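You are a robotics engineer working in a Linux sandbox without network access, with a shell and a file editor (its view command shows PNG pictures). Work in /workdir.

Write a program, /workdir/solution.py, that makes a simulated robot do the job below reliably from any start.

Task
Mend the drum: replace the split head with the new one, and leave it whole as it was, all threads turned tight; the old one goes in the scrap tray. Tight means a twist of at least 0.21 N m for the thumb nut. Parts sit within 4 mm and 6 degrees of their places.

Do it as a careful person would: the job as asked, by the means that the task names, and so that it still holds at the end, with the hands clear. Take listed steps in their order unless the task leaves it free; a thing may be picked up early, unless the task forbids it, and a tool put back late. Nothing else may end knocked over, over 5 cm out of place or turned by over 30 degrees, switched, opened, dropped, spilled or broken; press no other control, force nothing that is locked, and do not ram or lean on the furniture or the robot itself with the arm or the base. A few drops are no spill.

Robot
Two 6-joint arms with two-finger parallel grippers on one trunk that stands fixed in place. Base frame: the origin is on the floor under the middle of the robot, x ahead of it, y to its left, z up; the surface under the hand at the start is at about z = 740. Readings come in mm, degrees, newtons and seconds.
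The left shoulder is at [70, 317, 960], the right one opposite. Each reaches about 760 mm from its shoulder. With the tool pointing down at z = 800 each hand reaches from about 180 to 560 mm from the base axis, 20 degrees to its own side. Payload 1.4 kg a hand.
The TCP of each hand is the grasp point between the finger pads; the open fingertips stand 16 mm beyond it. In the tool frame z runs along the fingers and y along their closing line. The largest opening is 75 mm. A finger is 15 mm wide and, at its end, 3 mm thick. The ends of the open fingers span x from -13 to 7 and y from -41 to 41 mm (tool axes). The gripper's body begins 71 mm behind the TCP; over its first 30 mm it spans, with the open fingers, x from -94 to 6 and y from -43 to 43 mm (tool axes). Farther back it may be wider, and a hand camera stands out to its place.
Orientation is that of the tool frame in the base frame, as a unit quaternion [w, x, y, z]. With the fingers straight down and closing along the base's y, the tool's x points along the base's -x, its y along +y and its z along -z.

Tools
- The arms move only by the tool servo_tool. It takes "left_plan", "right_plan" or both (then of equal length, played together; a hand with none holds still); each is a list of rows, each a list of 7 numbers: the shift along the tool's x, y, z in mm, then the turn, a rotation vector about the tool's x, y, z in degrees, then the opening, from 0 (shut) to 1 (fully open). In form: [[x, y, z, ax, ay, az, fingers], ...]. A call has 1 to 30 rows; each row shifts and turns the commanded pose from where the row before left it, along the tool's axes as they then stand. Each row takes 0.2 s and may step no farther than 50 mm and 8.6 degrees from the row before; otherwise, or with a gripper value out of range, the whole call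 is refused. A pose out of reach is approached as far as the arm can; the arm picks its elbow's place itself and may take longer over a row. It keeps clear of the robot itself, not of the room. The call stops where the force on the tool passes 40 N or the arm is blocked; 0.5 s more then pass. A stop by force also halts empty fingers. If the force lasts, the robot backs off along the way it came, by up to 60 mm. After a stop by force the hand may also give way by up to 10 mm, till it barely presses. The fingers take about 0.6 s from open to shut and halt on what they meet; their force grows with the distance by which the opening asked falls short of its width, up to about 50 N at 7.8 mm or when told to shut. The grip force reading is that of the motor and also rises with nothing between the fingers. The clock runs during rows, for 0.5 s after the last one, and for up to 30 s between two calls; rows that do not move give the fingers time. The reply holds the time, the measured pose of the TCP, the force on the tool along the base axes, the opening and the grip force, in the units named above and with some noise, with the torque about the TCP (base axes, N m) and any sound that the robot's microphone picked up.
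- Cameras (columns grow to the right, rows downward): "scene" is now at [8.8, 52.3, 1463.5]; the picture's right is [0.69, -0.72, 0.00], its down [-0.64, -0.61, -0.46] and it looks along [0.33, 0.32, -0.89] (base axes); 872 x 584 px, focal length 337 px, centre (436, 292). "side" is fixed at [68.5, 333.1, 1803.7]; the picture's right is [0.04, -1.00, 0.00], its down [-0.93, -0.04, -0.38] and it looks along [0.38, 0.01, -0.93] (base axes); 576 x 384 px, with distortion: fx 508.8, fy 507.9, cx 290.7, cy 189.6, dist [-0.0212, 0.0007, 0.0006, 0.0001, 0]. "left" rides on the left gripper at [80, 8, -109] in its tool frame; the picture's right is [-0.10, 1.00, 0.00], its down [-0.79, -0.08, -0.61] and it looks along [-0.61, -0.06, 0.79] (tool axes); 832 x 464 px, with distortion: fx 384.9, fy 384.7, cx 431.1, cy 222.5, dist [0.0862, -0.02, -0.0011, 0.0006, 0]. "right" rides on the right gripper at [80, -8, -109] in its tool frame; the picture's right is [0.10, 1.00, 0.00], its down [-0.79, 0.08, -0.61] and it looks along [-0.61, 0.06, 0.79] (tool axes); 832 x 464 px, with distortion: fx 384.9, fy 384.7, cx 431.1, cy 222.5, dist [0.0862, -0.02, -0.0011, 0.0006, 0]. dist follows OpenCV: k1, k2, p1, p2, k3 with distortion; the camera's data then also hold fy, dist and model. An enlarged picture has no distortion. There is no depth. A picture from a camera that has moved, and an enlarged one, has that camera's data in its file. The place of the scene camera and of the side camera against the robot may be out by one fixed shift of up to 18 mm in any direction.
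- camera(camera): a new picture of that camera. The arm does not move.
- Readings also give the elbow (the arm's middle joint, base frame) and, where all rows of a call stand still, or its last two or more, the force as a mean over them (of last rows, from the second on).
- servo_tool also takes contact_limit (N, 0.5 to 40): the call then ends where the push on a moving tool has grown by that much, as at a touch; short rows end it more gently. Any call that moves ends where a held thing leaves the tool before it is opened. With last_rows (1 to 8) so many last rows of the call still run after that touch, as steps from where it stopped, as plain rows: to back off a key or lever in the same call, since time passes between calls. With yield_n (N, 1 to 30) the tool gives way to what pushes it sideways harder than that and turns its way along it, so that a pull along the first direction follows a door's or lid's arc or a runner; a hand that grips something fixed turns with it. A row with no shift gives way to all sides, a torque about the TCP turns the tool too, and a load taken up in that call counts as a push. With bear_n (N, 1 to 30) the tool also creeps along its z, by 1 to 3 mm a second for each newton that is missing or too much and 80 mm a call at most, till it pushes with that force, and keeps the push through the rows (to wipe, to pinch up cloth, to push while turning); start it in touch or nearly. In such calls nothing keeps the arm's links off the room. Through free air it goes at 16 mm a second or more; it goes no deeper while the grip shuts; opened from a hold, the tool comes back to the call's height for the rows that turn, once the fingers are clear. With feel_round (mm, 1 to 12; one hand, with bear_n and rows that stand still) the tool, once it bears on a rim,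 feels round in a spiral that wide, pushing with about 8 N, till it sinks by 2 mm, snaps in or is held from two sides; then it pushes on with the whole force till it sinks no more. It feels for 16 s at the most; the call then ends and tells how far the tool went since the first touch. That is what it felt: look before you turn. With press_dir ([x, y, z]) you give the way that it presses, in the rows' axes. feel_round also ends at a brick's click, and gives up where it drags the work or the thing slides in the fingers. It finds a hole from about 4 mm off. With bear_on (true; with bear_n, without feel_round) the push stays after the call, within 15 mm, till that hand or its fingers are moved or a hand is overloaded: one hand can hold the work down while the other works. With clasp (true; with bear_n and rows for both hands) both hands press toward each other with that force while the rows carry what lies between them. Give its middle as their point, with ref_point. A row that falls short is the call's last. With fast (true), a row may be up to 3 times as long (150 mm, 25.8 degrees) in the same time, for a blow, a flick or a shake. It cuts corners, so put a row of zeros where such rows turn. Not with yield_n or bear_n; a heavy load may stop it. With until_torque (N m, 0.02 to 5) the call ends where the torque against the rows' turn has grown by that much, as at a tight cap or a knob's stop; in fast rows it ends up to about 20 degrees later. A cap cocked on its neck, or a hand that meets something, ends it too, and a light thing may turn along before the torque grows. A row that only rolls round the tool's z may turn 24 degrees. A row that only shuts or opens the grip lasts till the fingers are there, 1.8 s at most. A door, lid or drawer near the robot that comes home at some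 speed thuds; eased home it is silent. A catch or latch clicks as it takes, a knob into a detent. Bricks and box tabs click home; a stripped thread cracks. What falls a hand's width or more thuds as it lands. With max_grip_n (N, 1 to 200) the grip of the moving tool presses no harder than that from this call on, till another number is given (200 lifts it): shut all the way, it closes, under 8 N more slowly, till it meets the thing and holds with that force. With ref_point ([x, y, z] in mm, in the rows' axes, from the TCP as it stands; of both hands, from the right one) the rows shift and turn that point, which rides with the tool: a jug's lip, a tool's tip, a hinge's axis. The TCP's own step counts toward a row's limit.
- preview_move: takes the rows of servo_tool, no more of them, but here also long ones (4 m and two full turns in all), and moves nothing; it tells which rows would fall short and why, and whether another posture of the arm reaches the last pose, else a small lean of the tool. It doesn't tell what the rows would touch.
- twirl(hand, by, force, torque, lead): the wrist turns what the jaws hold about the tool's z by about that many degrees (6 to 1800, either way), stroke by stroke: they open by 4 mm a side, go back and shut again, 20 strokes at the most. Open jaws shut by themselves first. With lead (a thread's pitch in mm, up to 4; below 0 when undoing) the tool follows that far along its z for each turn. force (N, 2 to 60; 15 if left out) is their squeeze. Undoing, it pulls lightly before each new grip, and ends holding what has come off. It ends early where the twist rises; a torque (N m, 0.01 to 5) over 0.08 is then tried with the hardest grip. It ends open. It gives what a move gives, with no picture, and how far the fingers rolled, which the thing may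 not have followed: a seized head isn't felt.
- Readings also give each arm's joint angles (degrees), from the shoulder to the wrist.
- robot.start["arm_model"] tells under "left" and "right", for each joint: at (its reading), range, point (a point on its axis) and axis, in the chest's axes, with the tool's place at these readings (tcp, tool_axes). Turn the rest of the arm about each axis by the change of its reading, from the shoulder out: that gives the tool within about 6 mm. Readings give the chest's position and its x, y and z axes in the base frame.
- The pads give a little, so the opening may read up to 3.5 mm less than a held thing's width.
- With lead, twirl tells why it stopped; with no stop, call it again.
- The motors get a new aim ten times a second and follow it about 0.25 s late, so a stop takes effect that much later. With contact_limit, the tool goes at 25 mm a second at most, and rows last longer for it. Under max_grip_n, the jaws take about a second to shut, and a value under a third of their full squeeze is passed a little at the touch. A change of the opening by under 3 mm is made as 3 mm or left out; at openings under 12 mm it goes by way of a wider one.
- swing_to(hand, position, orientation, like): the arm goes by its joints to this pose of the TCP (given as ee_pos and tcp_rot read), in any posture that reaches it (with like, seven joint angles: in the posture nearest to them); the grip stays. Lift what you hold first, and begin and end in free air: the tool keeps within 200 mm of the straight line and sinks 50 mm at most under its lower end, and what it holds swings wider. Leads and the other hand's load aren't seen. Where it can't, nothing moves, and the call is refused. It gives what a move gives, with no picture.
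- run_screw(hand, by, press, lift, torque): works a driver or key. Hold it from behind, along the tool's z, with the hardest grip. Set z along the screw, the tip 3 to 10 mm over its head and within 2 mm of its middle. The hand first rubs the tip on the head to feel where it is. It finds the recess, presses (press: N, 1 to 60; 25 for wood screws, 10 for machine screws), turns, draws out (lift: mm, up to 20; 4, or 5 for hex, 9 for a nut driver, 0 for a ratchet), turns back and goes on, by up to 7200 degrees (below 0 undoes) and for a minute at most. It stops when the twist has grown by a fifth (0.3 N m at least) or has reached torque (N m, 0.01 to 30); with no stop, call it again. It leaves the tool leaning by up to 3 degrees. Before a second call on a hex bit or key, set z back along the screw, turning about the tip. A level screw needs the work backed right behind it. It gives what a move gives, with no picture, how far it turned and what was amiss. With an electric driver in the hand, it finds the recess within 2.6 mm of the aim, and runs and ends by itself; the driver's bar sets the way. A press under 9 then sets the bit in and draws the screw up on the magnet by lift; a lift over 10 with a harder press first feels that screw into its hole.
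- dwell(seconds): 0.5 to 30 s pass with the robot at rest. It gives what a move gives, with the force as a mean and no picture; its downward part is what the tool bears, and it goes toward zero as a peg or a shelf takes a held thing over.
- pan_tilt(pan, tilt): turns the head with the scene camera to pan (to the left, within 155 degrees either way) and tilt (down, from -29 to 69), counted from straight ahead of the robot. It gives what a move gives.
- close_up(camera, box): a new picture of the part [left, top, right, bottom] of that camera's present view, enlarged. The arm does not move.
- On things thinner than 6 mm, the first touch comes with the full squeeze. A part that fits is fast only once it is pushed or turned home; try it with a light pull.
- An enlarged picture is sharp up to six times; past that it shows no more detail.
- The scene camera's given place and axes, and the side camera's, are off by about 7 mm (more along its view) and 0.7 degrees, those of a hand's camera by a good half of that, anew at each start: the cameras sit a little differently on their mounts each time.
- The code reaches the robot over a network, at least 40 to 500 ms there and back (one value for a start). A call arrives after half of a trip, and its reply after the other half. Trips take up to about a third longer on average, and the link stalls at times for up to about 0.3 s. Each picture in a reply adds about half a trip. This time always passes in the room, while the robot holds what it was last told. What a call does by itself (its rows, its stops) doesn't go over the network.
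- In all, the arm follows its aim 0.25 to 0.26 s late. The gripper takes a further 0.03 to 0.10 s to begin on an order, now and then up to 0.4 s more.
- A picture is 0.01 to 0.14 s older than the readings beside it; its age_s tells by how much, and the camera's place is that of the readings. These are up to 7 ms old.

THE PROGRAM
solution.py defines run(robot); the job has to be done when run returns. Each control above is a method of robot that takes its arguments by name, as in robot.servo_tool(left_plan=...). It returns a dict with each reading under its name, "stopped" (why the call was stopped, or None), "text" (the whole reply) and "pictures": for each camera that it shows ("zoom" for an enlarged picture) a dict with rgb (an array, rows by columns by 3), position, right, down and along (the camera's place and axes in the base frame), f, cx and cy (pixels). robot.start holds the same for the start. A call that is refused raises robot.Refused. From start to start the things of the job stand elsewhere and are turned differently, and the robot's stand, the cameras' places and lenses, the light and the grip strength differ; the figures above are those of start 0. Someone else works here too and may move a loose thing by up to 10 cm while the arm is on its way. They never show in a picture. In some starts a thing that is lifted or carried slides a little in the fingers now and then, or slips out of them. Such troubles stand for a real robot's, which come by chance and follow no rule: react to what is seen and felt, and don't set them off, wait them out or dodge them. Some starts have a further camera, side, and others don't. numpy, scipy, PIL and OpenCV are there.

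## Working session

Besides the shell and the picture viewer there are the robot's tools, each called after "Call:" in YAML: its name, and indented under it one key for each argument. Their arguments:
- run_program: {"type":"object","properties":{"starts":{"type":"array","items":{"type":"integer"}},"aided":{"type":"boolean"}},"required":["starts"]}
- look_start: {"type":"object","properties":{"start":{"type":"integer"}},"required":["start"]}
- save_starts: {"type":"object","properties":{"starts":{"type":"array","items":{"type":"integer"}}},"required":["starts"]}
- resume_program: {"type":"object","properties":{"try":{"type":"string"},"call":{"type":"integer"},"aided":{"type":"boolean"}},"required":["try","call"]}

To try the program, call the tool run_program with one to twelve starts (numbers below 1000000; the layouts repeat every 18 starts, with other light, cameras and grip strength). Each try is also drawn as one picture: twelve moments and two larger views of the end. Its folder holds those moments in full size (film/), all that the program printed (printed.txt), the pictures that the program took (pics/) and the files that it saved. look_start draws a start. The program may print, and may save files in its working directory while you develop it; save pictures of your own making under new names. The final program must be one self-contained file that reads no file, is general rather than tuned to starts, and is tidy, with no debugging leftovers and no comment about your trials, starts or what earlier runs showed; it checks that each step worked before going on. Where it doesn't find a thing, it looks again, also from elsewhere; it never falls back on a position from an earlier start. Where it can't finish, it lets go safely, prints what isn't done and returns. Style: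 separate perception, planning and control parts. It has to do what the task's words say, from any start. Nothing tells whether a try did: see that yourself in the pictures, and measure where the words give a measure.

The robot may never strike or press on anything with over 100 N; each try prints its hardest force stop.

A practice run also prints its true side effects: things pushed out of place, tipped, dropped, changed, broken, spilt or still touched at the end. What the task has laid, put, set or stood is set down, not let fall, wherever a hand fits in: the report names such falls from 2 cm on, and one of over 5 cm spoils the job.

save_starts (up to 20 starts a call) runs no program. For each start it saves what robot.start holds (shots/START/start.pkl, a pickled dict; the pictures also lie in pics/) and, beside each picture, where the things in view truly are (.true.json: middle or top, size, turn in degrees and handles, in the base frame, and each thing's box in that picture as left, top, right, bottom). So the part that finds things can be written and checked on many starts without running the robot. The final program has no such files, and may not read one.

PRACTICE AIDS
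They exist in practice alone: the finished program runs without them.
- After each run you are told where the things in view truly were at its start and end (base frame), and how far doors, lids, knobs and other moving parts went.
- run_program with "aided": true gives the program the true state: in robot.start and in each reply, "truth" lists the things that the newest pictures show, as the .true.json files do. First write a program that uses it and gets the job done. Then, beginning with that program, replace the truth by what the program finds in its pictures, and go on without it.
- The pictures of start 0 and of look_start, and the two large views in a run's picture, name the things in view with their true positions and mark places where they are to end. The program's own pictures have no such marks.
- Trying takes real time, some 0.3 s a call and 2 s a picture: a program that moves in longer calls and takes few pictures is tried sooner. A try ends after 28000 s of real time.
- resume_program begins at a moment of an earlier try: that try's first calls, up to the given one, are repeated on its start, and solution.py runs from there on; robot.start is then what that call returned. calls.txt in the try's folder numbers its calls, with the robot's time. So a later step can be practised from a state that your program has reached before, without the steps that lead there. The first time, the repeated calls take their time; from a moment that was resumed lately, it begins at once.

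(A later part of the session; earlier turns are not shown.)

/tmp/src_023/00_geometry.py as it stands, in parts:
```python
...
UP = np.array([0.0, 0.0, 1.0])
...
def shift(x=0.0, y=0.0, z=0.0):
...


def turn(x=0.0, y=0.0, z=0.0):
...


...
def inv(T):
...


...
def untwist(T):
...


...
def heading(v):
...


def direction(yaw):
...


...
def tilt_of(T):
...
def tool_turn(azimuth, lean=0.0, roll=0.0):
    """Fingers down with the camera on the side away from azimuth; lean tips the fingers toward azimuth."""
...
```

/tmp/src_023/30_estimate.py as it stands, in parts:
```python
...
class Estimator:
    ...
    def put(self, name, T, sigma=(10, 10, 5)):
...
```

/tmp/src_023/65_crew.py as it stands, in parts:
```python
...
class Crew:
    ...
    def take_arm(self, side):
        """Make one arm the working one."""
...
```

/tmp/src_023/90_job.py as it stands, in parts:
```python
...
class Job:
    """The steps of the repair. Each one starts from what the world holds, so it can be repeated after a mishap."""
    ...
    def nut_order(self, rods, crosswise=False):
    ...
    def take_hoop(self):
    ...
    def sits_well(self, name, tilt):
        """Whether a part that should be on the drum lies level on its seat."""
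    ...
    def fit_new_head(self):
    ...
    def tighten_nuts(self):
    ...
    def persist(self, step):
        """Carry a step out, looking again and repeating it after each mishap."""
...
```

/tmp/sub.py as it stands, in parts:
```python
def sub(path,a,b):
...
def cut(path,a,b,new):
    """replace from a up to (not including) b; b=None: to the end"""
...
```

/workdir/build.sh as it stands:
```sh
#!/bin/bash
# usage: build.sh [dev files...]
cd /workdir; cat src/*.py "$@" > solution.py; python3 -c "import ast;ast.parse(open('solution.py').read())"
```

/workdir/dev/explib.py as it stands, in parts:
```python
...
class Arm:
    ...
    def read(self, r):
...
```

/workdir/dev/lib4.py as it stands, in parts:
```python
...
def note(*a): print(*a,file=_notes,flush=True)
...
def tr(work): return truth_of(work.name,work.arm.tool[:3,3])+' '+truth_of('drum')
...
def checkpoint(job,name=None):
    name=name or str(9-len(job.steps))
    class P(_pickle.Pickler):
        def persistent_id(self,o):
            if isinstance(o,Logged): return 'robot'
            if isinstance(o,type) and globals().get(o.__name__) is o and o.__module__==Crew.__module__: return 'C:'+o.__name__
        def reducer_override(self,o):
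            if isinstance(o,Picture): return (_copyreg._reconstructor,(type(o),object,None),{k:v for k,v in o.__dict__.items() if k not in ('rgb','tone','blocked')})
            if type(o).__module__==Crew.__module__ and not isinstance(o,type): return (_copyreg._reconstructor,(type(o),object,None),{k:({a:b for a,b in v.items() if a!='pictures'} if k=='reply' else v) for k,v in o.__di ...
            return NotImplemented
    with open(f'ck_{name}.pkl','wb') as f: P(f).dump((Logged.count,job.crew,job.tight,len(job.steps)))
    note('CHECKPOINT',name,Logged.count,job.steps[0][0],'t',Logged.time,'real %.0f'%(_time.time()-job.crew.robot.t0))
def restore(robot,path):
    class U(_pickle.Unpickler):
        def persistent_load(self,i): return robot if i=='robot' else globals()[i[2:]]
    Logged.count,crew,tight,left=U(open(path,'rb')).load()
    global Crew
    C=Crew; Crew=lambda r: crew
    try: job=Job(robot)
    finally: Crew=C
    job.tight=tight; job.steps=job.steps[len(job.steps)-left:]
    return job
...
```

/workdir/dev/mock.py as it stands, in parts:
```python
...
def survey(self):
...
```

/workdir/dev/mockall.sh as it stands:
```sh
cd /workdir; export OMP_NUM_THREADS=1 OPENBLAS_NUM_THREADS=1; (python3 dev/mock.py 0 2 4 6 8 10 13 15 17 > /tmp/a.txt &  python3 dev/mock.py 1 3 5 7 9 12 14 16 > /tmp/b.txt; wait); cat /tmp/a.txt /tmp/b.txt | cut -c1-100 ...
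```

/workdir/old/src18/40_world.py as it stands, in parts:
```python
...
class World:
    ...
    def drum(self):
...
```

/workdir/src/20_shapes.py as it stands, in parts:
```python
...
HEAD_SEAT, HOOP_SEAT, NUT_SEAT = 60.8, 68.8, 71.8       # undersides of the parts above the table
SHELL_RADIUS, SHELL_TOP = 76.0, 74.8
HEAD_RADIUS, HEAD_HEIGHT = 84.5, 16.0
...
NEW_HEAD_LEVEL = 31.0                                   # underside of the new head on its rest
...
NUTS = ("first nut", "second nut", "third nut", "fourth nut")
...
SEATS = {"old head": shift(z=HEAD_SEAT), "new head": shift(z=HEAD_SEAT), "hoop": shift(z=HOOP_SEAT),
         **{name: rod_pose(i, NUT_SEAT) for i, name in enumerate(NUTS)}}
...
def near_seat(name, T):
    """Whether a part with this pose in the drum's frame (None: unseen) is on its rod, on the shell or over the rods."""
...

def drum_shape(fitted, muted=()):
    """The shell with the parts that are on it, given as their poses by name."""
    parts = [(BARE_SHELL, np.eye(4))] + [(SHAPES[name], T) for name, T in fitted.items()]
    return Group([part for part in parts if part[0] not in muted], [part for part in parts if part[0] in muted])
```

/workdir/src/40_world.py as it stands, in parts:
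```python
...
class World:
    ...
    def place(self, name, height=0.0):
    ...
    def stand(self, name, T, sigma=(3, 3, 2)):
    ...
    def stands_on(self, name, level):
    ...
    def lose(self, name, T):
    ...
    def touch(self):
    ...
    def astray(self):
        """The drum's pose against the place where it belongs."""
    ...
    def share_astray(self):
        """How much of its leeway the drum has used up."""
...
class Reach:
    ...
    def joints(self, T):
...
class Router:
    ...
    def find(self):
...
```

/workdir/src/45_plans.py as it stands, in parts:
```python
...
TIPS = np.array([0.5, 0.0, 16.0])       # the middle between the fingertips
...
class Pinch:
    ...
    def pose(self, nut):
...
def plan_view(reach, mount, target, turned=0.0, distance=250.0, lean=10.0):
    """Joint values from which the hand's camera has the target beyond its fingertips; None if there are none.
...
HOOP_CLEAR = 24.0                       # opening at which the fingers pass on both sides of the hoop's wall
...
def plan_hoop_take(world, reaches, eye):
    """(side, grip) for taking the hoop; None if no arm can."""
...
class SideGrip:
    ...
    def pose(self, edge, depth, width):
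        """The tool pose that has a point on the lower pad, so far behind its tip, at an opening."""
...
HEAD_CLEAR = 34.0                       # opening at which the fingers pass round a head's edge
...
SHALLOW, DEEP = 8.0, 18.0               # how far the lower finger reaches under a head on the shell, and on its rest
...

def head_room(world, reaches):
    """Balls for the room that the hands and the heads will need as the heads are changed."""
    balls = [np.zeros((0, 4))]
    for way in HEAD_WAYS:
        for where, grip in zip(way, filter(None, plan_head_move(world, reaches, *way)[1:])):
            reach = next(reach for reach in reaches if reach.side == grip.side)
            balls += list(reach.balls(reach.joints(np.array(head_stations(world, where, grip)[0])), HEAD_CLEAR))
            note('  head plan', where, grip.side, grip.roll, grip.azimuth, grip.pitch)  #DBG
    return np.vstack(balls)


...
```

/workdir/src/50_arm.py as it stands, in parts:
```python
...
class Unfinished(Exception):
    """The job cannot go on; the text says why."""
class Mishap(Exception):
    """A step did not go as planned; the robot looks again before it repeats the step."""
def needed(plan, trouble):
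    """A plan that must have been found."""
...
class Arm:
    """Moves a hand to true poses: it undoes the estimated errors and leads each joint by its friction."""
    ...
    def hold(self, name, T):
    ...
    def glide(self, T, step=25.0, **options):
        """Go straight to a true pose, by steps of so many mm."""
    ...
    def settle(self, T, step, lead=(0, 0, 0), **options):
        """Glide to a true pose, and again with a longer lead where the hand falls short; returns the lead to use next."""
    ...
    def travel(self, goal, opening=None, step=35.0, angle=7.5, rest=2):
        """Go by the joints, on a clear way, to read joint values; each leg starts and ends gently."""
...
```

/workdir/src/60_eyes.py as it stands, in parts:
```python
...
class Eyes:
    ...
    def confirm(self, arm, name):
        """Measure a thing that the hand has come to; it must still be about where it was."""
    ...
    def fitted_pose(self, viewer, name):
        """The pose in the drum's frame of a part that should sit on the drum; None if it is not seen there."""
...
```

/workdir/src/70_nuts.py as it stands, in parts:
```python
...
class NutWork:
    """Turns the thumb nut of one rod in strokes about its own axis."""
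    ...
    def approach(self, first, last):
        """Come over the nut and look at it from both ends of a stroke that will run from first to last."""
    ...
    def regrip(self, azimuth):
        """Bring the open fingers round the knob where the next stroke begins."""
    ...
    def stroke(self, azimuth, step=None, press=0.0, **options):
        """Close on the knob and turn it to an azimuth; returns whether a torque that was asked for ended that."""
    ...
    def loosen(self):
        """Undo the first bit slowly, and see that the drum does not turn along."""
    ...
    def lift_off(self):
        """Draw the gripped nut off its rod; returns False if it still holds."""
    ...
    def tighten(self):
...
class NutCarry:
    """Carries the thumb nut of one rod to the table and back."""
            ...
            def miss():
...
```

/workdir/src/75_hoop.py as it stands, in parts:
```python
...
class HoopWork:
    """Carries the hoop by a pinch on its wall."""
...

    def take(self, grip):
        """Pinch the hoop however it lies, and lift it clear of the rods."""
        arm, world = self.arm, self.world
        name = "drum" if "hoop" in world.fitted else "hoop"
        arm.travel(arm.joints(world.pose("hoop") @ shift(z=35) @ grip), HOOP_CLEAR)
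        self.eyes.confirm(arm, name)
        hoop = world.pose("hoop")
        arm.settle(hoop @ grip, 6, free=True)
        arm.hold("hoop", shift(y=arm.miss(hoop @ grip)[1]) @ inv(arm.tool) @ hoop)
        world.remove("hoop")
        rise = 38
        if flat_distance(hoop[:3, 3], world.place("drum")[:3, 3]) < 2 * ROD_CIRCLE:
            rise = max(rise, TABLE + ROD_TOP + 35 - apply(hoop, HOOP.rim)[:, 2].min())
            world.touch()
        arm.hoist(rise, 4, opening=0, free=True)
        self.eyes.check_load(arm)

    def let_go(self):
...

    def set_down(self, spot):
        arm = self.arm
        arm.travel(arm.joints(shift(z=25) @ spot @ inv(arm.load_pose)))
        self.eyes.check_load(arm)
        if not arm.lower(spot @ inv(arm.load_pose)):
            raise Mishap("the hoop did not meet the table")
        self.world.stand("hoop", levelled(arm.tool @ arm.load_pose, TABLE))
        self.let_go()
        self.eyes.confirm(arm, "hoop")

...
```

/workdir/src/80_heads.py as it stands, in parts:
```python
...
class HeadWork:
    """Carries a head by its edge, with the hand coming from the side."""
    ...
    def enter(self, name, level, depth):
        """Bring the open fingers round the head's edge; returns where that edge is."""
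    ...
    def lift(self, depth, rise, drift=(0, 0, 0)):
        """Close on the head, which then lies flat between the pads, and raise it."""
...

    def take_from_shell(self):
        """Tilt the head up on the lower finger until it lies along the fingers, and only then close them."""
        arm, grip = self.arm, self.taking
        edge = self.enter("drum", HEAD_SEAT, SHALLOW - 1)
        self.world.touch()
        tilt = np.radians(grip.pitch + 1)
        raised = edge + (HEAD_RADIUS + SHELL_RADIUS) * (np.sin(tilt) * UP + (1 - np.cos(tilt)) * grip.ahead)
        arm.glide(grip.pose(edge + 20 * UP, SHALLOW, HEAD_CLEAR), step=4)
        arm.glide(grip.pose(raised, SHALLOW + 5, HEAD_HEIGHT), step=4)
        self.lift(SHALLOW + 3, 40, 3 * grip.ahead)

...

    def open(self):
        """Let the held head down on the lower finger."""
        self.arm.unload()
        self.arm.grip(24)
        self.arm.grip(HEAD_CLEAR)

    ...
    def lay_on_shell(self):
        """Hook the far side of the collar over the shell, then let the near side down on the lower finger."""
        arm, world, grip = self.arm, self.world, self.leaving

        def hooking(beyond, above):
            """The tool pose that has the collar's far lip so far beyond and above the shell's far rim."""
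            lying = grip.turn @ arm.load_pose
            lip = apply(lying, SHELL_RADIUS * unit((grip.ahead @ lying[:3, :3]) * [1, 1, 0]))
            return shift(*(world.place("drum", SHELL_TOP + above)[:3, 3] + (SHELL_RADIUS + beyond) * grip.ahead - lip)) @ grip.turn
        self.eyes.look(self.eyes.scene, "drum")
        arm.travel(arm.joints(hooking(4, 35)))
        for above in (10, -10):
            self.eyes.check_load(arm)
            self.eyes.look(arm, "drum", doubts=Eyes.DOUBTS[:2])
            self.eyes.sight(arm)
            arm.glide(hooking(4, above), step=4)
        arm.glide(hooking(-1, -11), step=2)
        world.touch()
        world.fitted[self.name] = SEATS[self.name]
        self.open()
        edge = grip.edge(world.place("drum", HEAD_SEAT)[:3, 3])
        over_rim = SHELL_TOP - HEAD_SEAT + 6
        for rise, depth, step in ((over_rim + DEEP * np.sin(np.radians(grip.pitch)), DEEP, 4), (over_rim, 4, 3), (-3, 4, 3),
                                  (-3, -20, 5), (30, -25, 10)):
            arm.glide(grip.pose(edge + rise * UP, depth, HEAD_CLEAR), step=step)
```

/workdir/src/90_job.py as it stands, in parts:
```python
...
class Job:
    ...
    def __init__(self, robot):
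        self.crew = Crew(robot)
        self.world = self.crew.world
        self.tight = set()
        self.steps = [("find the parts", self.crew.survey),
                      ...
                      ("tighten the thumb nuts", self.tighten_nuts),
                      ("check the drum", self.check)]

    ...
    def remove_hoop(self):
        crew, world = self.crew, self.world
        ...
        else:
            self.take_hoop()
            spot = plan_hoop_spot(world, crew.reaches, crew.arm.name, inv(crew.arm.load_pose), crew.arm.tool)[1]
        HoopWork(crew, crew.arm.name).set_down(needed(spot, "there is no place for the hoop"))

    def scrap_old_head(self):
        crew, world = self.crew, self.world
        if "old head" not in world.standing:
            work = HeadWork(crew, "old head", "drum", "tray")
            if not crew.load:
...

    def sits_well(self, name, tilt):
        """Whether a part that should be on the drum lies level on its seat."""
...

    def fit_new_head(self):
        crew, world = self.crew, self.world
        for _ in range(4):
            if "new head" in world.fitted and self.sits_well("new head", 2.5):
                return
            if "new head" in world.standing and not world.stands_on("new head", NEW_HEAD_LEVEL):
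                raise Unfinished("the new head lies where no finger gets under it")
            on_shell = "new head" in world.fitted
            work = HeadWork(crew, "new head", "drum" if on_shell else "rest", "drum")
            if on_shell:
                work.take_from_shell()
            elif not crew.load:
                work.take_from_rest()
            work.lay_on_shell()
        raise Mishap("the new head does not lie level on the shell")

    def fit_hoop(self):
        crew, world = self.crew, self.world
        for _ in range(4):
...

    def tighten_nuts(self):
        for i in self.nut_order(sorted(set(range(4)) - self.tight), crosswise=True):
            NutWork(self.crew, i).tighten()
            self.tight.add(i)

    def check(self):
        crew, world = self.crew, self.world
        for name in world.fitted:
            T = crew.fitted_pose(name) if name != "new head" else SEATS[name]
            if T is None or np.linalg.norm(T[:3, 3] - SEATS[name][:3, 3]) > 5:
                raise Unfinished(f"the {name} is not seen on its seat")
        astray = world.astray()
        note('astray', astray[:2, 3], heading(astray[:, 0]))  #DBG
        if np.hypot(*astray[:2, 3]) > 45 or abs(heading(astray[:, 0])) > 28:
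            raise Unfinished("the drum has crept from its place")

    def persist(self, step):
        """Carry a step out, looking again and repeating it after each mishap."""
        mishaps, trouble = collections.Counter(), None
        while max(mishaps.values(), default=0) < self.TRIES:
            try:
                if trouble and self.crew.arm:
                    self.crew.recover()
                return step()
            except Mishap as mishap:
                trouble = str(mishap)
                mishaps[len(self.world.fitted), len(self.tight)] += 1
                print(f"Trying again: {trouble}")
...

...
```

```bash
cd /workdir && cat > /tmp/e2.py <<'EOF'
exec(open('/tmp/sub.py').read())
cut('src/80_heads.py','''    def take_from_shell(self):''','''    def open(self):''','''    def tilted(self, edge, lever, more=0.0):
        """Where the near edge is once the head, hinged so far ahead of it, lies along the fingers."""
        tilt = np.radians(self.taking.pitch + more)
        return edge + lever * (np.sin(tilt) * UP + (1 - np.cos(tilt)) * self.taking.ahead)

    def take_from_shell(self):
        """Tilt the head up on the lower finger until it lies along the fingers, and only then close them."""
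        arm, grip = self.arm, self.taking
        edge = self.enter("drum", HEAD_SEAT, SHALLOW - 1)
        self.world.touch()
        arm.glide(grip.pose(edge + 20 * UP, SHALLOW, HEAD_CLEAR), step=4)
        arm.glide(grip.pose(self.tilted(edge, HEAD_RADIUS + SHELL_RADIUS, 1), SHALLOW + 5, HEAD_HEIGHT), step=4)
        self.lift(SHALLOW + 3, 40, 3 * grip.ahead)

    def take_from_rest(self):
        arm, world, grip = self.arm, self.world, self.taking
        q = plan_view(arm.reach, arm.mount, world.place(self.name, 40)[:3, 3], 0, 280, 40)
        if q is not None:
            arm.travel(q, Arm.FULL_WIDTH)
            self.eyes.confirm(arm, self.name)
        edge = self.enter(self.name, NEW_HEAD_LEVEL, DEEP)
        arm.glide(grip.pose(self.tilted(edge, 125), DEEP, HEAD_HEIGHT), step=4)
        world.stand("rest", world.place(self.name))
        self.lift(DEEP, 45)

''')
cut('src/80_heads.py','''        arm.glide(hooking(-1, -11), step=2)''',None,'''        arm.glide(hooking(-5, -13), step=2)
        world.touch()
        world.fitted[self.name] = SEATS[self.name]
        edge, across = grip.edge(world.place("drum", HEAD_SEAT)[:3, 3]), np.cross(UP, grip.ahead)
        edge += across * ((hooking(0, 0)[:3, 3] - edge) @ across)
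        self.open()
        for rise, depth, step in ((SHELL_TOP - HEAD_SEAT + 6, 5, 4), (-3, 3, 3), (-3, -20, 5), (30, -25, 10)):
            arm.glide(grip.pose(edge + rise * UP, depth, HEAD_CLEAR), step=step)


def nudge_head(crew, name, T):
    """Push a head that lies askew on the shell, with the pose T in the drum's frame, toward its seat."""
    world = crew.world
    side, (high, clear, centred) = needed(plan_nudge(world, crew.reaches, crew.arm.name, T), f"no finger can push the {name} over")
    world.fitted[name] = T
    arm = crew.take_arm(side)
    arm.travel(arm.joints(world.place("drum") @ high), 0)
    crew.eyes.confirm(arm, "drum")
    arm.settle(world.place("drum") @ clear, 8, free=True)
    arm.glide(world.place("drum") @ centred, step=2)
    note('NUDGE', side, untwist(T), 'miss', arm.miss(world.place("drum") @ centred), arm.force)  #DBG
    world.touch()
    world.fitted[name] = SEATS[name]
    for stop in (clear, high):
        arm.glide(world.place("drum") @ stop, step=8)
''')
sub('src/45_plans.py','''def head_room(world, reaches):''','''def plan_nudge(world, reaches, side, head):
    """(side, poses) for shut fingers that come down beside the low side of a head and push it to the shell's middle;
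    None if no arm can. The head's pose and the tool's are in the drum's frame."""
    low, options = heading(head[:2, 3] + 40 * head[:2, 2]), []
    for reach, aside, way, lean in itertools.product(reaches, (0, -12, 12, -24, 24, -36, 36), (90, -90), (0, 15, 30)):
        clear = HEAD_RADIUS + head[:3, 3] @ direction(low + aside) + 18
        poses = [turn(z=low + aside) @ shift(radius, 0, HEAD_SEAT + rise) @ tool_turn(way, lean) @ shift(*-TIPS)
                 for radius, rise in ((clear, 55), (clear, -5), (HEAD_RADIUS + 3, -5))]
        ease = reach.ease(world.place("drum") @ poses, 0, ["drum"]).min()
        if ease > 4:
            options.append((abs(aside) / 6 + lean / 8 + 3 * (reach.side != side) - min(ease, 8), reach.side, poses))
    return min(options, key=lambda option: option[0])[1:] if options else None


def head_room(world, reaches):''')
sub('src/20_shapes.py','''def drum_shape(fitted, muted=()):''','''def on_seat(name, T):
    """Whether a part with this pose in the drum's frame (None: unseen) sits in its place."""
    return T is not None and np.linalg.norm(T[:3, 3] - SEATS[name][:3, 3]) < 5 and (name in NUTS or tilt_of(T) < 2.3)


def drum_shape(fitted, muted=()):''')
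cut('src/90_job.py','''    def scrap_old_head(self):''','''            work = HeadWork(crew, "old head", "drum", "tray")''','''    def pose_on_drum(self, name):
        """The pose in the drum's frame of a part that should lie on the drum."""
        T = self.crew.fitted_pose(name)
        if not near_seat(name, T):
            self.world.lose(name, self.world.pose(name))
            raise Mishap(f"the {name} is not seen on its seat")
        return T

    def seat_head(self, name):
        """See that a head lies level on the shell, pushing it over where it does not; returns whether it does."""
        for _ in range(4):
            T = self.pose_on_drum(name)
            if on_seat(name, T):
                return True
            nudge_head(self.crew, name, T)
        return False

    def scrap_old_head(self):
        crew, world = self.crew, self.world
        if "old head" in world.fitted:
            self.seat_head("old head")
        if "old head" not in world.standing:
''')
cut('src/90_job.py','''    def sits_well(self, name, tilt):''','''            self.take_hoop()
            quarter''','''    def fit_new_head(self):
        crew, world = self.crew, self.world
        if "new head" in world.standing and not world.stands_on("new head", NEW_HEAD_LEVEL):
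            raise Unfinished("the new head lies where no finger gets under it")
        if "new head" not in world.fitted:
            work = HeadWork(crew, "new head", "rest", "drum")
            if not crew.load:
                work.take_from_rest()
            work.lay_on_shell()
        if not self.seat_head("new head"):
            raise Mishap("the new head does not lie level on the shell")

    def fit_hoop(self):
        crew, world = self.crew, self.world
        for _ in range(4):
            if "hoop" in world.fitted and on_seat("hoop", self.pose_on_drum("hoop")):
                return
''')
cut('src/90_job.py','''    def tighten_nuts(self):''','''    def persist(self, step):''','''    def tighten_nuts(self):
        """Twice round, crosswise, since each nut eases the others as it draws the hoop down."""
        for done in range(2):
            for i in self.nut_order([i for i in range(4) if self.tightened[i] == done], crosswise=True):
                NutWork(self.crew, i).tighten()
                self.tightened[i] += 1

    def bring_drum_home(self):
        crew, world = self.crew, self.world
        for _ in range(4):
            if not crew.find("drum"):
                raise Mishap("the drum is not seen")
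            note('astray', world.astray()[:2, 3], heading(world.astray()[:, 0]))  #DBG
            if world.share_astray() < 0.6:
                return
            side, grip = needed(plan_hoop_take(world, crew.reaches, crew.eye), "no arm can take the drum by its hoop")
            HoopWork(crew, side).slide_home(grip)
        if world.share_astray() > 0.95:
            raise Unfinished("the drum has crept from its place")

    def check(self):
        for name in ("hoop", *NUTS):
            if not any(on_seat(name, self.crew.fitted_pose(name)) for _ in range(2)):
                raise Unfinished(f"the {name} is not seen on its seat")

''')
sub('src/90_job.py','self.tight = set()','self.tightened = [0] * 4                        # how often each nut has been drawn up')
sub('src/90_job.py','len(self.tight)]','sum(self.tightened)]')
sub('src/90_job.py','''                      ("check the drum", self.check)]''','''                      ("leave the drum in its place", self.bring_drum_home),
                      ("check the drum", self.check)]''')
cut('src/75_hoop.py','''    def take(self, grip):''','''        arm.hold("hoop", shift(y=''','''    def enter(self, grip):
        """Bring the open fingers round the hoop's wall, however it lies; returns the hoop's pose."""
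        arm, world = self.arm, self.world
        arm.travel(arm.joints(world.pose("hoop") @ shift(z=35) @ grip), HOOP_CLEAR)
        self.eyes.confirm(arm, "drum" if "hoop" in world.fitted else "hoop")
        arm.settle(world.pose("hoop") @ grip, 6, free=True)
        return world.pose("hoop")

    def take(self, grip):
        """Pinch the hoop and lift it clear of the rods."""
        arm, world, hoop = self.arm, self.world, self.enter(grip)
''')
sub('src/75_hoop.py','''    def set_down(self, spot):''','''    def slide_home(self, grip):
        """Slide the finished drum by its hoop toward the place from which it has crept."""
        arm, world = self.arm, self.world
        self.enter(grip)
        arm.grip(0)
        goal = world.place("home") @ inv(world.place("drum")) @ arm.tool
        moved = inv(arm.tool) @ world.place("drum")
        arm.glide(goal, step=3)
        note('SLIDE miss', arm.miss(goal), arm.force)  #DBG
        world.estimator.put("drum", arm.tool @ moved)
        world.touch()
        self.let_go()

    def set_down(self, spot):''')
sub('dev/lib4.py','job.crew,job.tight,','job.crew,job.tightened,')
sub('dev/lib4.py','job.tight=tight;','job.tightened=tight if isinstance(tight,list) else [0]*4; left+=isinstance(tight,set);')
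sub('dev/lib4.py','9-len(job.steps)','10-len(job.steps)')
EOF
python3 /tmp/e2.py && bash build.sh dev/lib4.py && sed -n 1,200p dev/mock.py
```

```text
# offline dry run: perfect arm, no pictures
import sys
exec(open('/workdir/dev/off.py').read().replace('open(f).read() for','open(f).read().replace("-11.5 <","-13 <") for'))
N=[]
def note(*a): N.append(' '.join(str(x) for x in a))
def tr(*a): return ''
def trace():
    import traceback; note('MISHAP',' < '.join(f.name for f in traceback.extract_tb(sys.exc_info()[2])[:0:-1]),sys.exc_info()[1])
def checkpoint(job): note('CK',job.steps[0][0],job.crew.robot.t)
def print(*a): note('PRINT',*a)
class Logged: count=0
class Mock:
    class Refused(Exception): pass
    def __init__(s): s.start=START; s.r=dict(START); s.r['stopped']=None; s.r['text']=''; s.t=0
    def servo_tool(s,left_plan=None,right_plan=None,**kw):
        side,rows=('left',left_plan) if left_plan else ('right',right_plan)
        T=pose(Rotation.from_quat(s.r[side+'_tcp_rot'],scalar_first=True).as_matrix(),s.r[side+'_ee_pos'])
        for r in rows: T=T@twist(np.array(r[:6]))
        s.t+=0.2*len(rows)+0.9
        s.r=dict(s.r); s.r[side+'_ee_pos']=T[:3,3]; s.r[side+'_tcp_rot']=Rotation.from_matrix(T[:3,:3]).as_quat(scalar_first=True); s.r[side+'_grip_width']=rows[-1][6]*75+(4 if rows[-1][6]<0.33 else 0); s.r['t']=round(s.t); s.r[side+'_torque']=[0,0,0.5]
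        return s.r
    def swing_to(s,hand,position,orientation,like):
        s.t+=0.9; s.r=dict(s.r); s.r[hand+'_ee_pos']=position; s.r[hand+'_tcp_rot']=orientation; return s.r
def survey(self):
    D,H,Tr,w,l,s=maps()[LAYOUT]; W=self.world
    for a in self.arms.values(): self.park(a)
    W.table,W.leaflet,W.surveyed=distance_from(~w),distance_from(l),D[:3,3]
    W.estimator.put('drum',shift(*s)@D); W.estimator.put('tray',shift(*s)@Tr); W.stand('new head',levelled(shift(*s)@H,TABLE+NEW_HEAD_LEVEL))
    W.estimator.mark('home','drum'); W.estimator.mark('survey','drum')
Crew.survey=survey
Crew.calibrate=lambda self,arm: self.calibrated.add(arm.name)
Eyes.look=Eyes.sight=lambda *a,**k: True
Eyes.check_load=Eyes.view=Eyes.view_of=lambda *a,**k: None
Eyes.rod_tip=lambda self,arm,i: self.world.rod(i,ROD_TOP)
Eyes.fitted_pose=lambda self,v,name: SEATS[name]
Arm.FRICTION=Arm.FRICTION*1e-3
Arm.lower=lambda self,T,*a,**k: (self.glide(T),True)[1]
_stroke=NutWork.stroke
NutWork.stroke=lambda self,*a,**k: (_stroke(self,*a,**k),'until_torque' in k and self.undone<0.5)[1]
_play=Arm.play
def play(self,path,*a,**k):
    m=self.kin.margin(np.array(path)).min()
    if m<1: note('MARGIN',round(m,1),sys._getframe(2).f_code.co_name)
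    return _play(self,path,*a,**k)
Arm.play=play
for LAYOUT in [int(a) for a in sys.argv[1:]] or sorted(maps()):
    N.clear(); t=time.time(); robot=Mock()
    try: run(robot)
    except Exception as e:
        import traceback; N.append('ERROR '+traceback.format_exc()[-700:])
    keep=[]
    for i,l in enumerate(N):
        if l.startswith(('MARGIN','ERROR','MISHAP','PRINT Stop')) or l.startswith('   route') and (float(l.split()[-1])>10 or 'None' in l): keep.append(l.strip()[:900 if 'ERROR' in l else 110]+(' @%d'%i if 'route' in l else ''))
    sys.stdout.write(f"{LAYOUT} t {round(robot.t)} cpu {time.time()-t:.0f} "+''.join(l.split()[2][0] for l in N if l.startswith(('NUT','HEAD')))+' '+' | '.join(list(dict.fromkeys(keep))[:6])+'\n')
    open(f'/tmp/mock{LAYOUT}.txt','w').write('\n'.join(N))
```

```bash
cd /workdir && bash dev/mockall.sh | cut -c1-300
```

```text
0 t 1492 cpu 20 llllrlllllllllllll route 0 32.0 @1 | route 0 32.0 @3 | route 0 32.0 @5 | route 0 32.0 @7 | route 0 32.0 @16 | route 2 32.0 @45
2 t 1799 cpu 24 lllrrrlllrrllllllr route 0 32.0 @1 | route 0 32.0 @3 | route 0 32.0 @5 | route 0 32.0 @7 | route 0 32.0 @16 | route 1 32.0 @45
4 t 1597 cpu 34 llrrllllrrrllrrllr route 0 32.0 @1 | route 0 32.0 @3 | route 0 32.0 @5 | route 0 32.0 @7 | route 0 32.0 @16 | route 1 32.0 @45
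6 t 1635 cpu 44 rrllrlrrlllrrllrrl route 0 32.0 @1 | route 0 32.0 @3 | route 0 32.0 @5 | route 0 32.0 @7 | route 2 32.0 @16 | route 1 32.0 @53
8 t 1663 cpu 31 lllrlllllrrllllllr route 0 32.0 @1 | route 0 32.0 @3 | route 0 32.0 @5 | route 0 32.0 @7 | route 1 32.0 @16 | route 1 32.0 @57
10 t 1650 cpu 38 lllrllrllllllrrlll route 0 32.0 @1 | route 0 32.0 @3 | route 0 32.0 @5 | route 0 32.0 @7 | route 1 32.0 @16 | route 2 32.0 @57
13 t 1664 cpu 31 lllrlllllrrllllllr route 0 32.0 @1 | route 0 32.0 @3 | route 0 32.0 @5 | route 0 32.0 @7 | route 1 32.0 @16 | route 2 32.0 @57
15 t 1655 cpu 31 lllrlllllrrllllllr route 0 32.0 @1 | route 0 32.0 @3 | route 0 32.0 @5 | route 0 32.0 @7 | route 1 32.0 @16 | route 1 32.0 @57
17 t 1522 cpu 32 rrrlrllrrrrrrllrrr route 0 32.0 @1 | route 0 32.0 @3 | route 0 32.0 @5 | route 0 32.0 @7 | route 1 32.0 @16 | route 1 32.0 @45
1 t 1663 cpu 33 lllrlllllrrllllllr route 0 32.0 @1 | route 0 32.0 @3 | route 0 32.0 @5 | route 0 32.0 @7 | route 1 32.0 @16 | route 1 32.0 @57
3 t 1665 cpu 34 lllrlllllrrllllllr route 0 32.0 @1 | route 0 32.0 @3 | route 0 32.0 @5 | route 0 32.0 @7 | route 0 32.0 @16 | route 1 32.0 @45
5 t 1556 cpu 36 rrllllrrlllrrllrrl route 0 32.0 @1 | route 0 32.0 @3 | route 0 32.0 @5 | route 0 32.0 @7 | route None 32.0 @16 | route 1 20.0 @17
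7 t 1659 cpu 36 lllrlllllrrllllllr route 0 32.0 @1 | route 0 32.0 @3 | route 0 32.0 @5 | route 0 32.0 @7 | route 0 32.0 @16 | route 2 32.0 @45
9 t 1680 cpu 28 lllrlllllrrllllllr route 0 32.0 @1 | route 0 32.0 @3 | route 0 32.0 @5 | route 0 32.0 @7 | route 0 32.0 @16 | route 2 32.0 @45
12 t 1666 cpu 36 lllrlllllrrllllllr route 0 32.0 @1 | route 0 32.0 @3 | route 0 32.0 @5 | route 0 32.0 @7 | route 1 32.0 @16 | route 1 32.0 @57
14 t 1674 cpu 34 lllrrllllrrllllllr route 0 32.0 @1 | route 0 32.0 @3 | route 0 32.0 @5 | route 0 32.0 @7 | route 0 32.0 @16 | route 2 32.0 @45
16 t 1653 cpu 28 lllrrllllrrllllllr route 0 32.0 @1 | route 0 32.0 @3 | route 0 32.0 @5 | route 0 32.0 @7 | route 0 32.0 @16 | route 2 32.0 @45
```

```bash
cd /workdir && grep -c "MISHAP\|ERROR\|MARGIN\|Stopped" /tmp/mock[0-9]*.txt | grep -v ":0"; grep -h "route" /tmp/mock[0-9]*.txt | awk '{print ($2=="None"?"None":"ok"), $3}' | sort | uniq -c; sed -i 's/(float(l.split()\[-1\])>10 or .None. in l)/float(l.split()[-1])<15/' dev/mock.py
cat > dev/x_release.py <<'EOF'

def main(robot):
    job=Job(robot); crew=job.crew; crew.survey()
    i=job.nut_order(range(4))[0]
    w=NutWork(crew,i); s=w.strokes; arm=w.arm
    w.approach(s.lo,s.hi); w.loosen()
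    tested=False
    while w.undone<5.6:
        if w.azimuth>s.hi-20: w.regrip(s.lo)
        w.stroke(min(s.hi,w.azimuth+360*(5.65-w.undone)))
        if w.undone>1 and not tested:
            tested=True
            w.regrip(s.middle-20); w.stroke(s.middle+20,step=10,press=-2.5,until_torque=w.SNUG)
            note('PREMATURE',w.lift_off(),tr(w))
    for k in range(12):
        w.regrip(s.middle-15); w.stroke(s.middle+15,step=10,press=-2.5,until_torque=w.SNUG)
        u=w.undone; ok=w.lift_off(); note('TRY %.2f'%u,ok,tr(w))
        if ok: break
    NutCarry(crew,i).stand()
EOF
bash build.sh dev/lib4.py dev/x_release.py
```

```text
     79 None 32.0
     79 ok 20.0
    791 ok 32.0
```

Call:
run_program:
  starts: [38,44,47,50]
  aided: true

```text
start 38: the program ran to its end; ended at 391 s after 217 calls; force stops 0; side effects: none; picture: runs/024_start38/film.png
truly, at the start (base frame, mm): new head middle [409.0, 398.0, 779.0], turned -10.0 degrees; drum hoop middle [488.0, 64.0, 821.0], turned -45.0 degrees; thumb nut middle [587.0, 64.0, 831.0], turned -45.0 degrees; thumb nut middle [488.0, 163.0, 831.0], turned -45.0 degrees; thumb nut middle [389.0, 64.0, 831.0], turned -45.0 degrees; thumb nut middle [488.0, -35.0, 831.0], turned -45.0 degrees; split head middle [488.0, 64.0, 809.0], turned -45.0 degrees; scrap tray top [739.0, -88.0, 744.0], turned -42.0 degrees; small drum shell middle [488.0, 64.0, 783.0], turned -45.0 degrees; head rest middle [409.0, 398.0, 762.0], turned -10.0 degrees
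truly, at the end (base frame, mm): new head middle [409.0, 398.0, 779.0], turned -10.0 degrees; drum hoop middle [487.0, 67.0, 821.0], turned -42.0 degrees; thumb nut middle [635.0, 160.0, 758.0], turned -46.0 degrees; thumb nut middle [482.0, 166.0, 831.0], turned -42.0 degrees; thumb nut middle [388.0, 62.0, 831.0], turned -42.0 degrees; thumb nut middle [492.0, -31.0, 831.0], turned -42.0 degrees; split head middle [487.0, 67.0, 809.0], turned -42.0 degrees; scrap tray top [739.0, -88.0, 744.0], turned -42.0 degrees; small drum shell middle [487.0, 67.0, 783.0], turned -42.0 degrees; leaflet middle [804.0, 280.0, 873.0], turned -54.0 degrees; scrap tray middle [739.0, -88.0, 755.0], turned -42.0 degrees; harmonica middle [-202.0, -739.0, 860.0], turned 125.0 degrees

start 44: the program crashed; ended at 239 s after 128 calls; force stops 0; side effects: none; picture: runs/024_start44/film.png
truly, at the start (base frame, mm): new head middle [646.0, 100.0, 779.0], turned -155.0 degrees; drum hoop middle [417.0, 7.0, 821.0], turned -135.0 degrees; thumb nut middle [417.0, -92.0, 831.0], turned -135.0 degrees; thumb nut middle [516.0, 7.0, 831.0], turned -135.0 degrees; thumb nut middle [417.0, 106.0, 831.0], turned -135.0 degrees; thumb nut middle [318.0, 7.0, 831.0], turned -135.0 degrees; split head middle [417.0, 7.0, 809.0], turned -135.0 degrees; scrap tray top [273.0, -305.0, 744.0], turned -126.0 degrees; small drum shell middle [417.0, 7.0, 783.0], turned -135.0 degrees; scrap tray middle [273.0, -305.0, 755.0], turned -126.0 degrees
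truly, at the end (base frame, mm): new head middle [646.0, 100.0, 779.0], turned -155.0 degrees; drum hoop middle [417.0, 10.0, 821.0], turned -134.0 degrees; thumb nut middle [419.0, -89.0, 831.0], turned -134.0 degrees; thumb nut middle [516.0, 12.0, 835.0], turned 76.0 degrees; thumb nut middle [415.0, 109.0, 831.0], turned -134.0 degrees; thumb nut middle [318.0, 8.0, 831.0], turned -134.0 degrees; split head middle [417.0, 10.0, 809.0], turned -134.0 degrees; scrap tray top [273.0, -305.0, 744.0], turned -126.0 degrees; small drum shell middle [417.0, 10.0, 783.0], turned -134.0 degrees; leaflet middle [743.0, -199.0, 873.0], turned -137.0 degrees; scrap tray middle [273.0, -305.0, 755.0], turned -126.0 degrees
Traceback (most recent call last):
  File "solution.py", line 3216, in run
    try: main(robot)
         ~~~~^^^^^^^
  File "solution.py", line 3229, in main
    if w.azimuth>s.hi-20: w.regrip(s.lo)
                          ~~~~~~~~^^^^^^
  File "solution.py", line 2465, in regrip
    self.leads[azimuth] = self.arm.settle(self.grip_pose(azimuth), 7, self.leads.get(azimuth, np.zeros(3)))
                          ~~~~~~~~~~~~~~~^^^^^^^^^^^^^^^^^^^^^^^^^^^^^^^^^^^^^^^^^^^^^^^^^^^^^^^^^^^^^^^^^^
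  File "solution.py", line 1956, in settle
    raise Mishap("the fingers did not get round what they should grip")
<run_path>.Mishap: the fingers did not get round what they should grip

start 47: the program crashed; ended at 216 s after 108 calls; force stops 0; side effects: none; picture: runs/024_start47/film.png
truly, at the start (base frame, mm): new head middle [694.0, 165.0, 779.0], turned -107.0 degrees; drum hoop middle [417.0, 7.0, 821.0], turned -135.0 degrees; thumb nut middle [417.0, -92.0, 831.0], turned -135.0 degrees; thumb nut middle [516.0, 7.0, 831.0], turned -135.0 degrees; thumb nut middle [417.0, 106.0, 831.0], turned -135.0 degrees; thumb nut middle [318.0, 7.0, 831.0], turned -135.0 degrees; split head middle [417.0, 7.0, 809.0], turned -135.0 degrees; scrap tray top [313.0, -302.0, 744.0], turned -128.0 degrees; small drum shell middle [417.0, 7.0, 783.0], turned -135.0 degrees; scrap tray middle [313.0, -302.0, 755.0], turned -128.0 degrees
truly, at the end (base frame, mm): new head middle [694.0, 165.0, 779.0], turned -107.0 degrees; drum hoop middle [421.0, 12.0, 821.0], turned -138.0 degrees; thumb nut middle [416.0, -87.0, 831.0], turned -138.0 degrees; thumb nut middle [520.0, 7.0, 834.0], turned -22.0 degrees; thumb nut middle [426.0, 111.0, 831.0], turned -138.0 degrees; thumb nut middle [322.0, 17.0, 831.0], turned -138.0 degrees; split head middle [421.0, 12.0, 809.0], turned -138.0 degrees; scrap tray top [313.0, -302.0, 744.0], turned -128.0 degrees; small drum shell middle [421.0, 12.0, 783.0], turned -138.0 degrees; leaflet middle [753.0, -226.0, 873.0], turned -139.0 degrees; scrap tray middle [313.0, -302.0, 755.0], turned -128.0 degrees
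Traceback (most recent call last):
  File "solution.py", line 3216, in run
    try: main(robot)
         ~~~~^^^^^^^
  File "solution.py", line 3229, in main
    if w.azimuth>s.hi-20: w.regrip(s.lo)
                          ~~~~~~~~^^^^^^
  File "solution.py", line 2465, in regrip
    self.leads[azimuth] = self.arm.settle(self.grip_pose(azimuth), 7, self.leads.get(azimuth, np.zeros(3)))
                          ~~~~~~~~~~~~~~~^^^^^^^^^^^^^^^^^^^^^^^^^^^^^^^^^^^^^^^^^^^^^^^^^^^^^^^^^^^^^^^^^^
  File "solution.py", line 1956, in settle
    raise Mishap("the fingers did not get round what they should grip")
<run_path>.Mishap: the fingers did not get round what they should grip

start 50: the program ran to its end; ended at 356 s after 191 calls; force stops 0; side effects: none; picture: runs/024_start50/film.png
truly, at the start (base frame, mm): new head middle [648.0, 163.0, 779.0], turned -116.0 degrees; drum hoop middle [417.0, 7.0, 821.0], turned -135.0 degrees; thumb nut middle [417.0, -92.0, 831.0], turned -135.0 degrees; thumb nut middle [516.0, 7.0, 831.0], turned -135.0 degrees; thumb nut middle [417.0, 106.0, 831.0], turned -135.0 degrees; thumb nut middle [318.0, 7.0, 831.0], turned -135.0 degrees; split head middle [417.0, 7.0, 809.0], turned -135.0 degrees; scrap tray top [327.0, -246.0, 744.0], turned -127.0 degrees; small drum shell middle [417.0, 7.0, 783.0], turned -135.0 degrees; scrap tray middle [327.0, -246.0, 755.0], turned -127.0 degrees
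truly, at the end (base frame, mm): new head middle [648.0, 163.0, 779.0], turned -116.0 degrees; drum hoop middle [414.0, 18.0, 821.0], turned -127.0 degrees; thumb nut middle [427.0, -80.0, 831.0], turned -127.0 degrees; thumb nut middle [487.0, 170.0, 758.0], turned -100.0 degrees; thumb nut middle [400.0, 116.0, 831.0], turned -127.0 degrees; thumb nut middle [316.0, 4.0, 831.0], turned -127.0 degrees; split head middle [414.0, 18.0, 809.0], turned -127.0 degrees; scrap tray top [327.0, -246.0, 744.0], turned -127.0 degrees; small drum shell middle [414.0, 18.0, 783.0], turned -127.0 degrees; head rest middle [648.0, 163.0, 762.0], turned -116.0 degrees; scrap tray middle [327.0, -246.0, 755.0], turned -127.0 degrees
```

```bash
cd /workdir && for s in 38 50; do echo == $s; grep "NUT\|lift\|PREMAT\|TRY\|held\|   # " runs/024_start$s/notes.txt | cut -c1-200; done; for s in 44 47; do echo == $s;  grep "NUT\|lift\|PREMAT\|TRY\|held\|   # " runs/024_start$s/notes.txt | cut -c1-200; grep -v "^ *File\|^    \S\|Trace" runs/024_start$s/notes.txt | tail -22 | cut -c1-200; done
```

```text
== 38
NUT 0 left 36 -69 21 t 63.7
   lift [-0.97  0.78  3.23] [-4.2  3.4 -6.6] true [586, 64, 834] 84 0 true [487, 64, 784] -45 1
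PREMATURE False true [587, 65, 832] 84 0 true [488, 64, 783] -45 0
   lift [-1.26  0.97  3.46] [-3.8  3.1 -5.7] true [586, 66, 838] -136 1 true [487, 65, 784] -44 1
TRY 5.73 False true [587, 66, 836] -136 0 true [488, 65, 783] -44 0
   lift [-1.55  0.78  3.66] [-5.3  2.5 -7.4] true [585, 67, 839] -106 1 true [487, 65, 784] -44 1
TRY 5.81 False true [587, 68, 836] -106 0 true [488, 66, 783] -43 0
   lift [-2.03  1.27  4.67] [-4.3  3.4 -5.5] true [585, 69, 840] -76 1 true [487, 66, 785] -43 1
TRY 5.89 False true [586, 70, 837] -76 0 true [487, 66, 783] -43 0
   lift [-1.76  1.77  3.88] [-4.7  3.6 -7. ] true [585, 72, 839] -46 1 true [487, 67, 784] -42 1
TRY 5.98 False true [586, 73, 837] -45 0 true [487, 67, 783] -42 0
   lift [ 0.01  0.17 11.62] [-1.2  1.3 -1.5] true [586, 72, 851] -15 1 true [487, 67, 783] -42 0
 held first nut # 208 sup 0.69 n 105 moved [-1.2 -2.1 -3.3  0.7 -1.1 -0. ] tilt 0.6 w 27.8 est [581.1  71.6 865.9] true [586, 73, 864] -15 1
TRY 6.06 True true [586, 73, 864] -15 1 true [487, 67, 783] -42 0
 held first nut # 212 sup 0.77 n 103 moved [ 0.3 -0.2  0.7 -0.5 -1.3  0. ] tilt 1.0 w 27.8 est [626.4 162.9 775.2] true [629, 160, 776] -46 0
== 50
NUT 0 left 36 -93 27 t 64.0
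   lift [-1.34  4.02  2.98] [-1.8  3.2 -6.6] true [515, 12, 834] 26 1 true [416, 9, 784] -133 1
PREMATURE False true [515, 12, 832] 26 0 true [416, 9, 783] -133 0
   lift [-1.12  3.11  1.88] [-2.   3.8 -5.6] true [514, 17, 838] 135 0 true [416, 12, 784] -132 0
TRY 5.73 False true [515, 17, 836] 135 0 true [416, 12, 783] -132 0
   lift [-1.25  3.02  2.25] [-1.   2.2 -5.9] true [514, 21, 838] 166 0 true [415, 13, 784] -130 0
TRY 5.82 False true [514, 21, 836] 166 0 true [415, 14, 783] -130 0
   lift [-1.63  4.51  2.24] [-2.9  3.  -6.7] true [512, 26, 838] -163 0 true [414, 16, 784] -129 0
TRY 5.90 False true [513, 26, 837] -163 0 true [414, 16, 783] -129 0
   lift [-1.74  3.92  2.24] [-3.   3.  -5.8] true [511, 31, 838] -132 0 true [413, 18, 784] -127 0
TRY 5.98 False true [512, 31, 837] -132 0 true [413, 18, 783] -127 0
   lift [-0.59  0.52  8.63] [ 2.8 -0.8 -1.8] true [511, 31, 845] -101 1 true [414, 18, 783] -127 0
 held first nut # 182 sup 0.76 n 106 moved [ 0.9 -2.5 -1.6 -1.2 -0.3  0. ] tilt 1.3 w 28.1 est [510.7  29.  861.9] true [510, 31, 861] -101 2
TRY 6.07 True true [510, 31, 861] -101 2 true [414, 18, 783] -127 0
 held first nut # 186 sup 0.56 n 106 moved [ 0.5  0.  -0.9 -0.2  0.2  0. ] tilt 0.9 w 28.1 est [480.  174.9 775.1] true [478, 172, 774] -100 1
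== 44
NUT 0 left 36 -98 32 t 61.9
   lift [-1.33  3.46  2.51] [-0.7  1.7 -6.4] true [515, 12, 833] -64 0 true [416, 9, 784] -133 0
PREMATURE False true [515, 12, 832] -64 0 true [417, 9, 783] -133 0
   stroke 130.6 -> 3.85  homing [-0.07 -0.39] end miss [ 2.24 -1.38 -0.87] w 28.1 Mz -0.04 F [-8.   6.4 -1.5]
 look drum l 0.4 # 113 sup 0.54 n 626 sur 0 d [0.2 0.1 0.  0. ] est [413.8  14.4] 1.1 true [417, 10, 783] -134 0
  core l 0 # 113 sup 0.68 n 250 sur 0 d [ 0. -0. -0. -0.]
   settle miss [-1.67  0.5  -0.48] lead [-0.97  0.63 -1.99]
   stroke 130.1 -> 4.21  homing [-0.1  -0.43] end miss [ 2.07 -1.53 -2.41] w 28.1 Mz -0.08 F [-0.8  2.2 -0.9]
 look drum l 0.4 # 118 sup 0.54 n 631 sur 0 d [-0.   0.   0.1  0.1] est [414.1  14.4] 1.0 true [417, 10, 783] -134 0
  core l 0 # 118 sup 0.68 n 253 sur 0 d [-0.1 -0.1 -0.1 -0. ]
   settle miss [ 7.4  -2.32  6.24] lead [-0.13  0.38 -1.75]
   settle miss [-6.47  3.23 -6.04] lead [-3.83  1.54 -4.87]
   settle miss [-0.8  -0.63  1.68] lead [-0.6  -0.07 -1.85]
   stroke 130.7 -> 4.57  homing [-0.08 -0.45] end miss [ 4.52 -1.68 -2.67] w 27.8 Mz -0.05 F [-6.3  7.   0.3]
 look drum l 0.4 # 125 sup 0.54 n 618 sur 0 d [0.2 0.  0.1 0.1] est [413.9  14.4] 1.1 true [417, 10, 783] -134 0
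  core l 0 # 125 sup 0.66 n 250 sur 0 d [ 0.   0.  -0.1 -0. ]
   settle miss [ 7.78 -2.39  5.47] lead [-0.2   0.25 -2.69]
   settle miss [-4.5   0.17 -3.88] lead [-4.09  1.44 -5.43]
   settle miss [-3.76  2.46 -6.04] lead [-1.84  1.35 -3.49]
         ~~~~^^^^^^^
                          ~~~~~~~~^^^^^^
                          ~~~~~~~~~~~~~~~^^^^^^^^^^^^^^^^^^^^^^^^^^^^^^^^^^^^^^^^^^^^^^^^^^^^^^^^^^^^^^^^^^
<run_path>.Mishap: the fingers did not get round what they should grip

END t 239.0 real 551 cpu 29 {'swing_to': (11, 21), 'servo_tool': (81, 443), 'pan_tilt': (6, 16), 'camera': (26, 35), 'close_up': (4, 6)}
== 47
NUT 0 left 36 -103 37 t 72.5
   lift [-1.18  2.87  2.58] [-0.4  1.9 -6. ] true [516, 11, 833] -39 0 true [417, 9, 784] -134 0
PREMATURE False true [516, 11, 832] -39 0 true [417, 9, 783] -134 0
   settle miss [ 1.68 -0.29  3.91] lead [-2.3   0.75 -1.31]
   settle miss [ 1.34 -0.17  0.48] lead [-3.14  0.89 -3.27]
   stroke 140.0 -> 2.59  homing [-0.46  0.09] end miss [ 2.58  3.   -1.81] w 28.1 Mz -0.08 F [-6.6  7.6  0.4]
 look drum l 0.4 # 95 sup 0.52 n 605 sur 0 d [ 1.1 -0.5  0.2 -0.3] est [414.5   3.9] -0.5 true [419, 10, 783] -135 0
  core l 0 # 95 sup 0.63 n 250 sur 0 d [ 0.4  0.   0.1 -0.1]
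   settle miss [-2.93  0.82 -0.18] lead [-3.81  0.97 -3.5 ]
   stroke 140.0 -> 2.97  homing [-0.91  0.25] end miss [ 4.49  1.23 -2.46] w 28.1 Mz -0.09 F [-7.1  7.1 -1.1]
 look drum l 0.4 # 100 sup 0.52 n 605 sur 2 d [ 1.4  1.1 -0.2 -1.4] est [415.3   3.7] -0.8 true [420, 11, 783] -137 0
  core l 0 # 100 sup 0.64 n 245 sur 1 d [ 0.5  0.5 -0.1 -0.5]
   settle miss [ 0.01 -0.4   0.83] lead [-2.35  0.56 -3.41]
   stroke 139.5 -> 3.36  homing [-1.55  0.68] end miss [ 3.18  2.61 -2.37] w 28.1 Mz -0.06 F [-6.1  6.2 -0.7]
 look drum l 0.4 # 105 sup 0.53 n 615 sur 2 d [ 1.8  0.9 -0.1 -1.3] est [416.4   4.7] -2.2 true [421, 12, 783] -138 0
  core l 0 # 105 sup 0.64 n 248 sur 1 d [ 0.6  0.3 -0.1 -0.4]
   settle miss [-2.93  6.12 -2.96] lead [-2.35  0.76 -3.83]
   settle miss [ 4.   -3.86  4.3 ] lead [-0.89 -2.29 -2.35]
   settle miss [-7.44  2.93 -7.81] lead [-2.89 -0.37 -4.5 ]
         ~~~~^^^^^^^
                          ~~~~~~~~^^^^^^
                          ~~~~~~~~~~~~~~~^^^^^^^^^^^^^^^^^^^^^^^^^^^^^^^^^^^^^^^^^^^^^^^^^^^^^^^^^^^^^^^^^^
<run_path>.Mishap: the fingers did not get round what they should grip

END t 216.2 real 455 cpu 25 {'swing_to': (11, 23), 'servo_tool': (65, 343), 'pan_tilt': (6, 18), 'camera': (22, 39), 'close_up': (4, 7)}
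```

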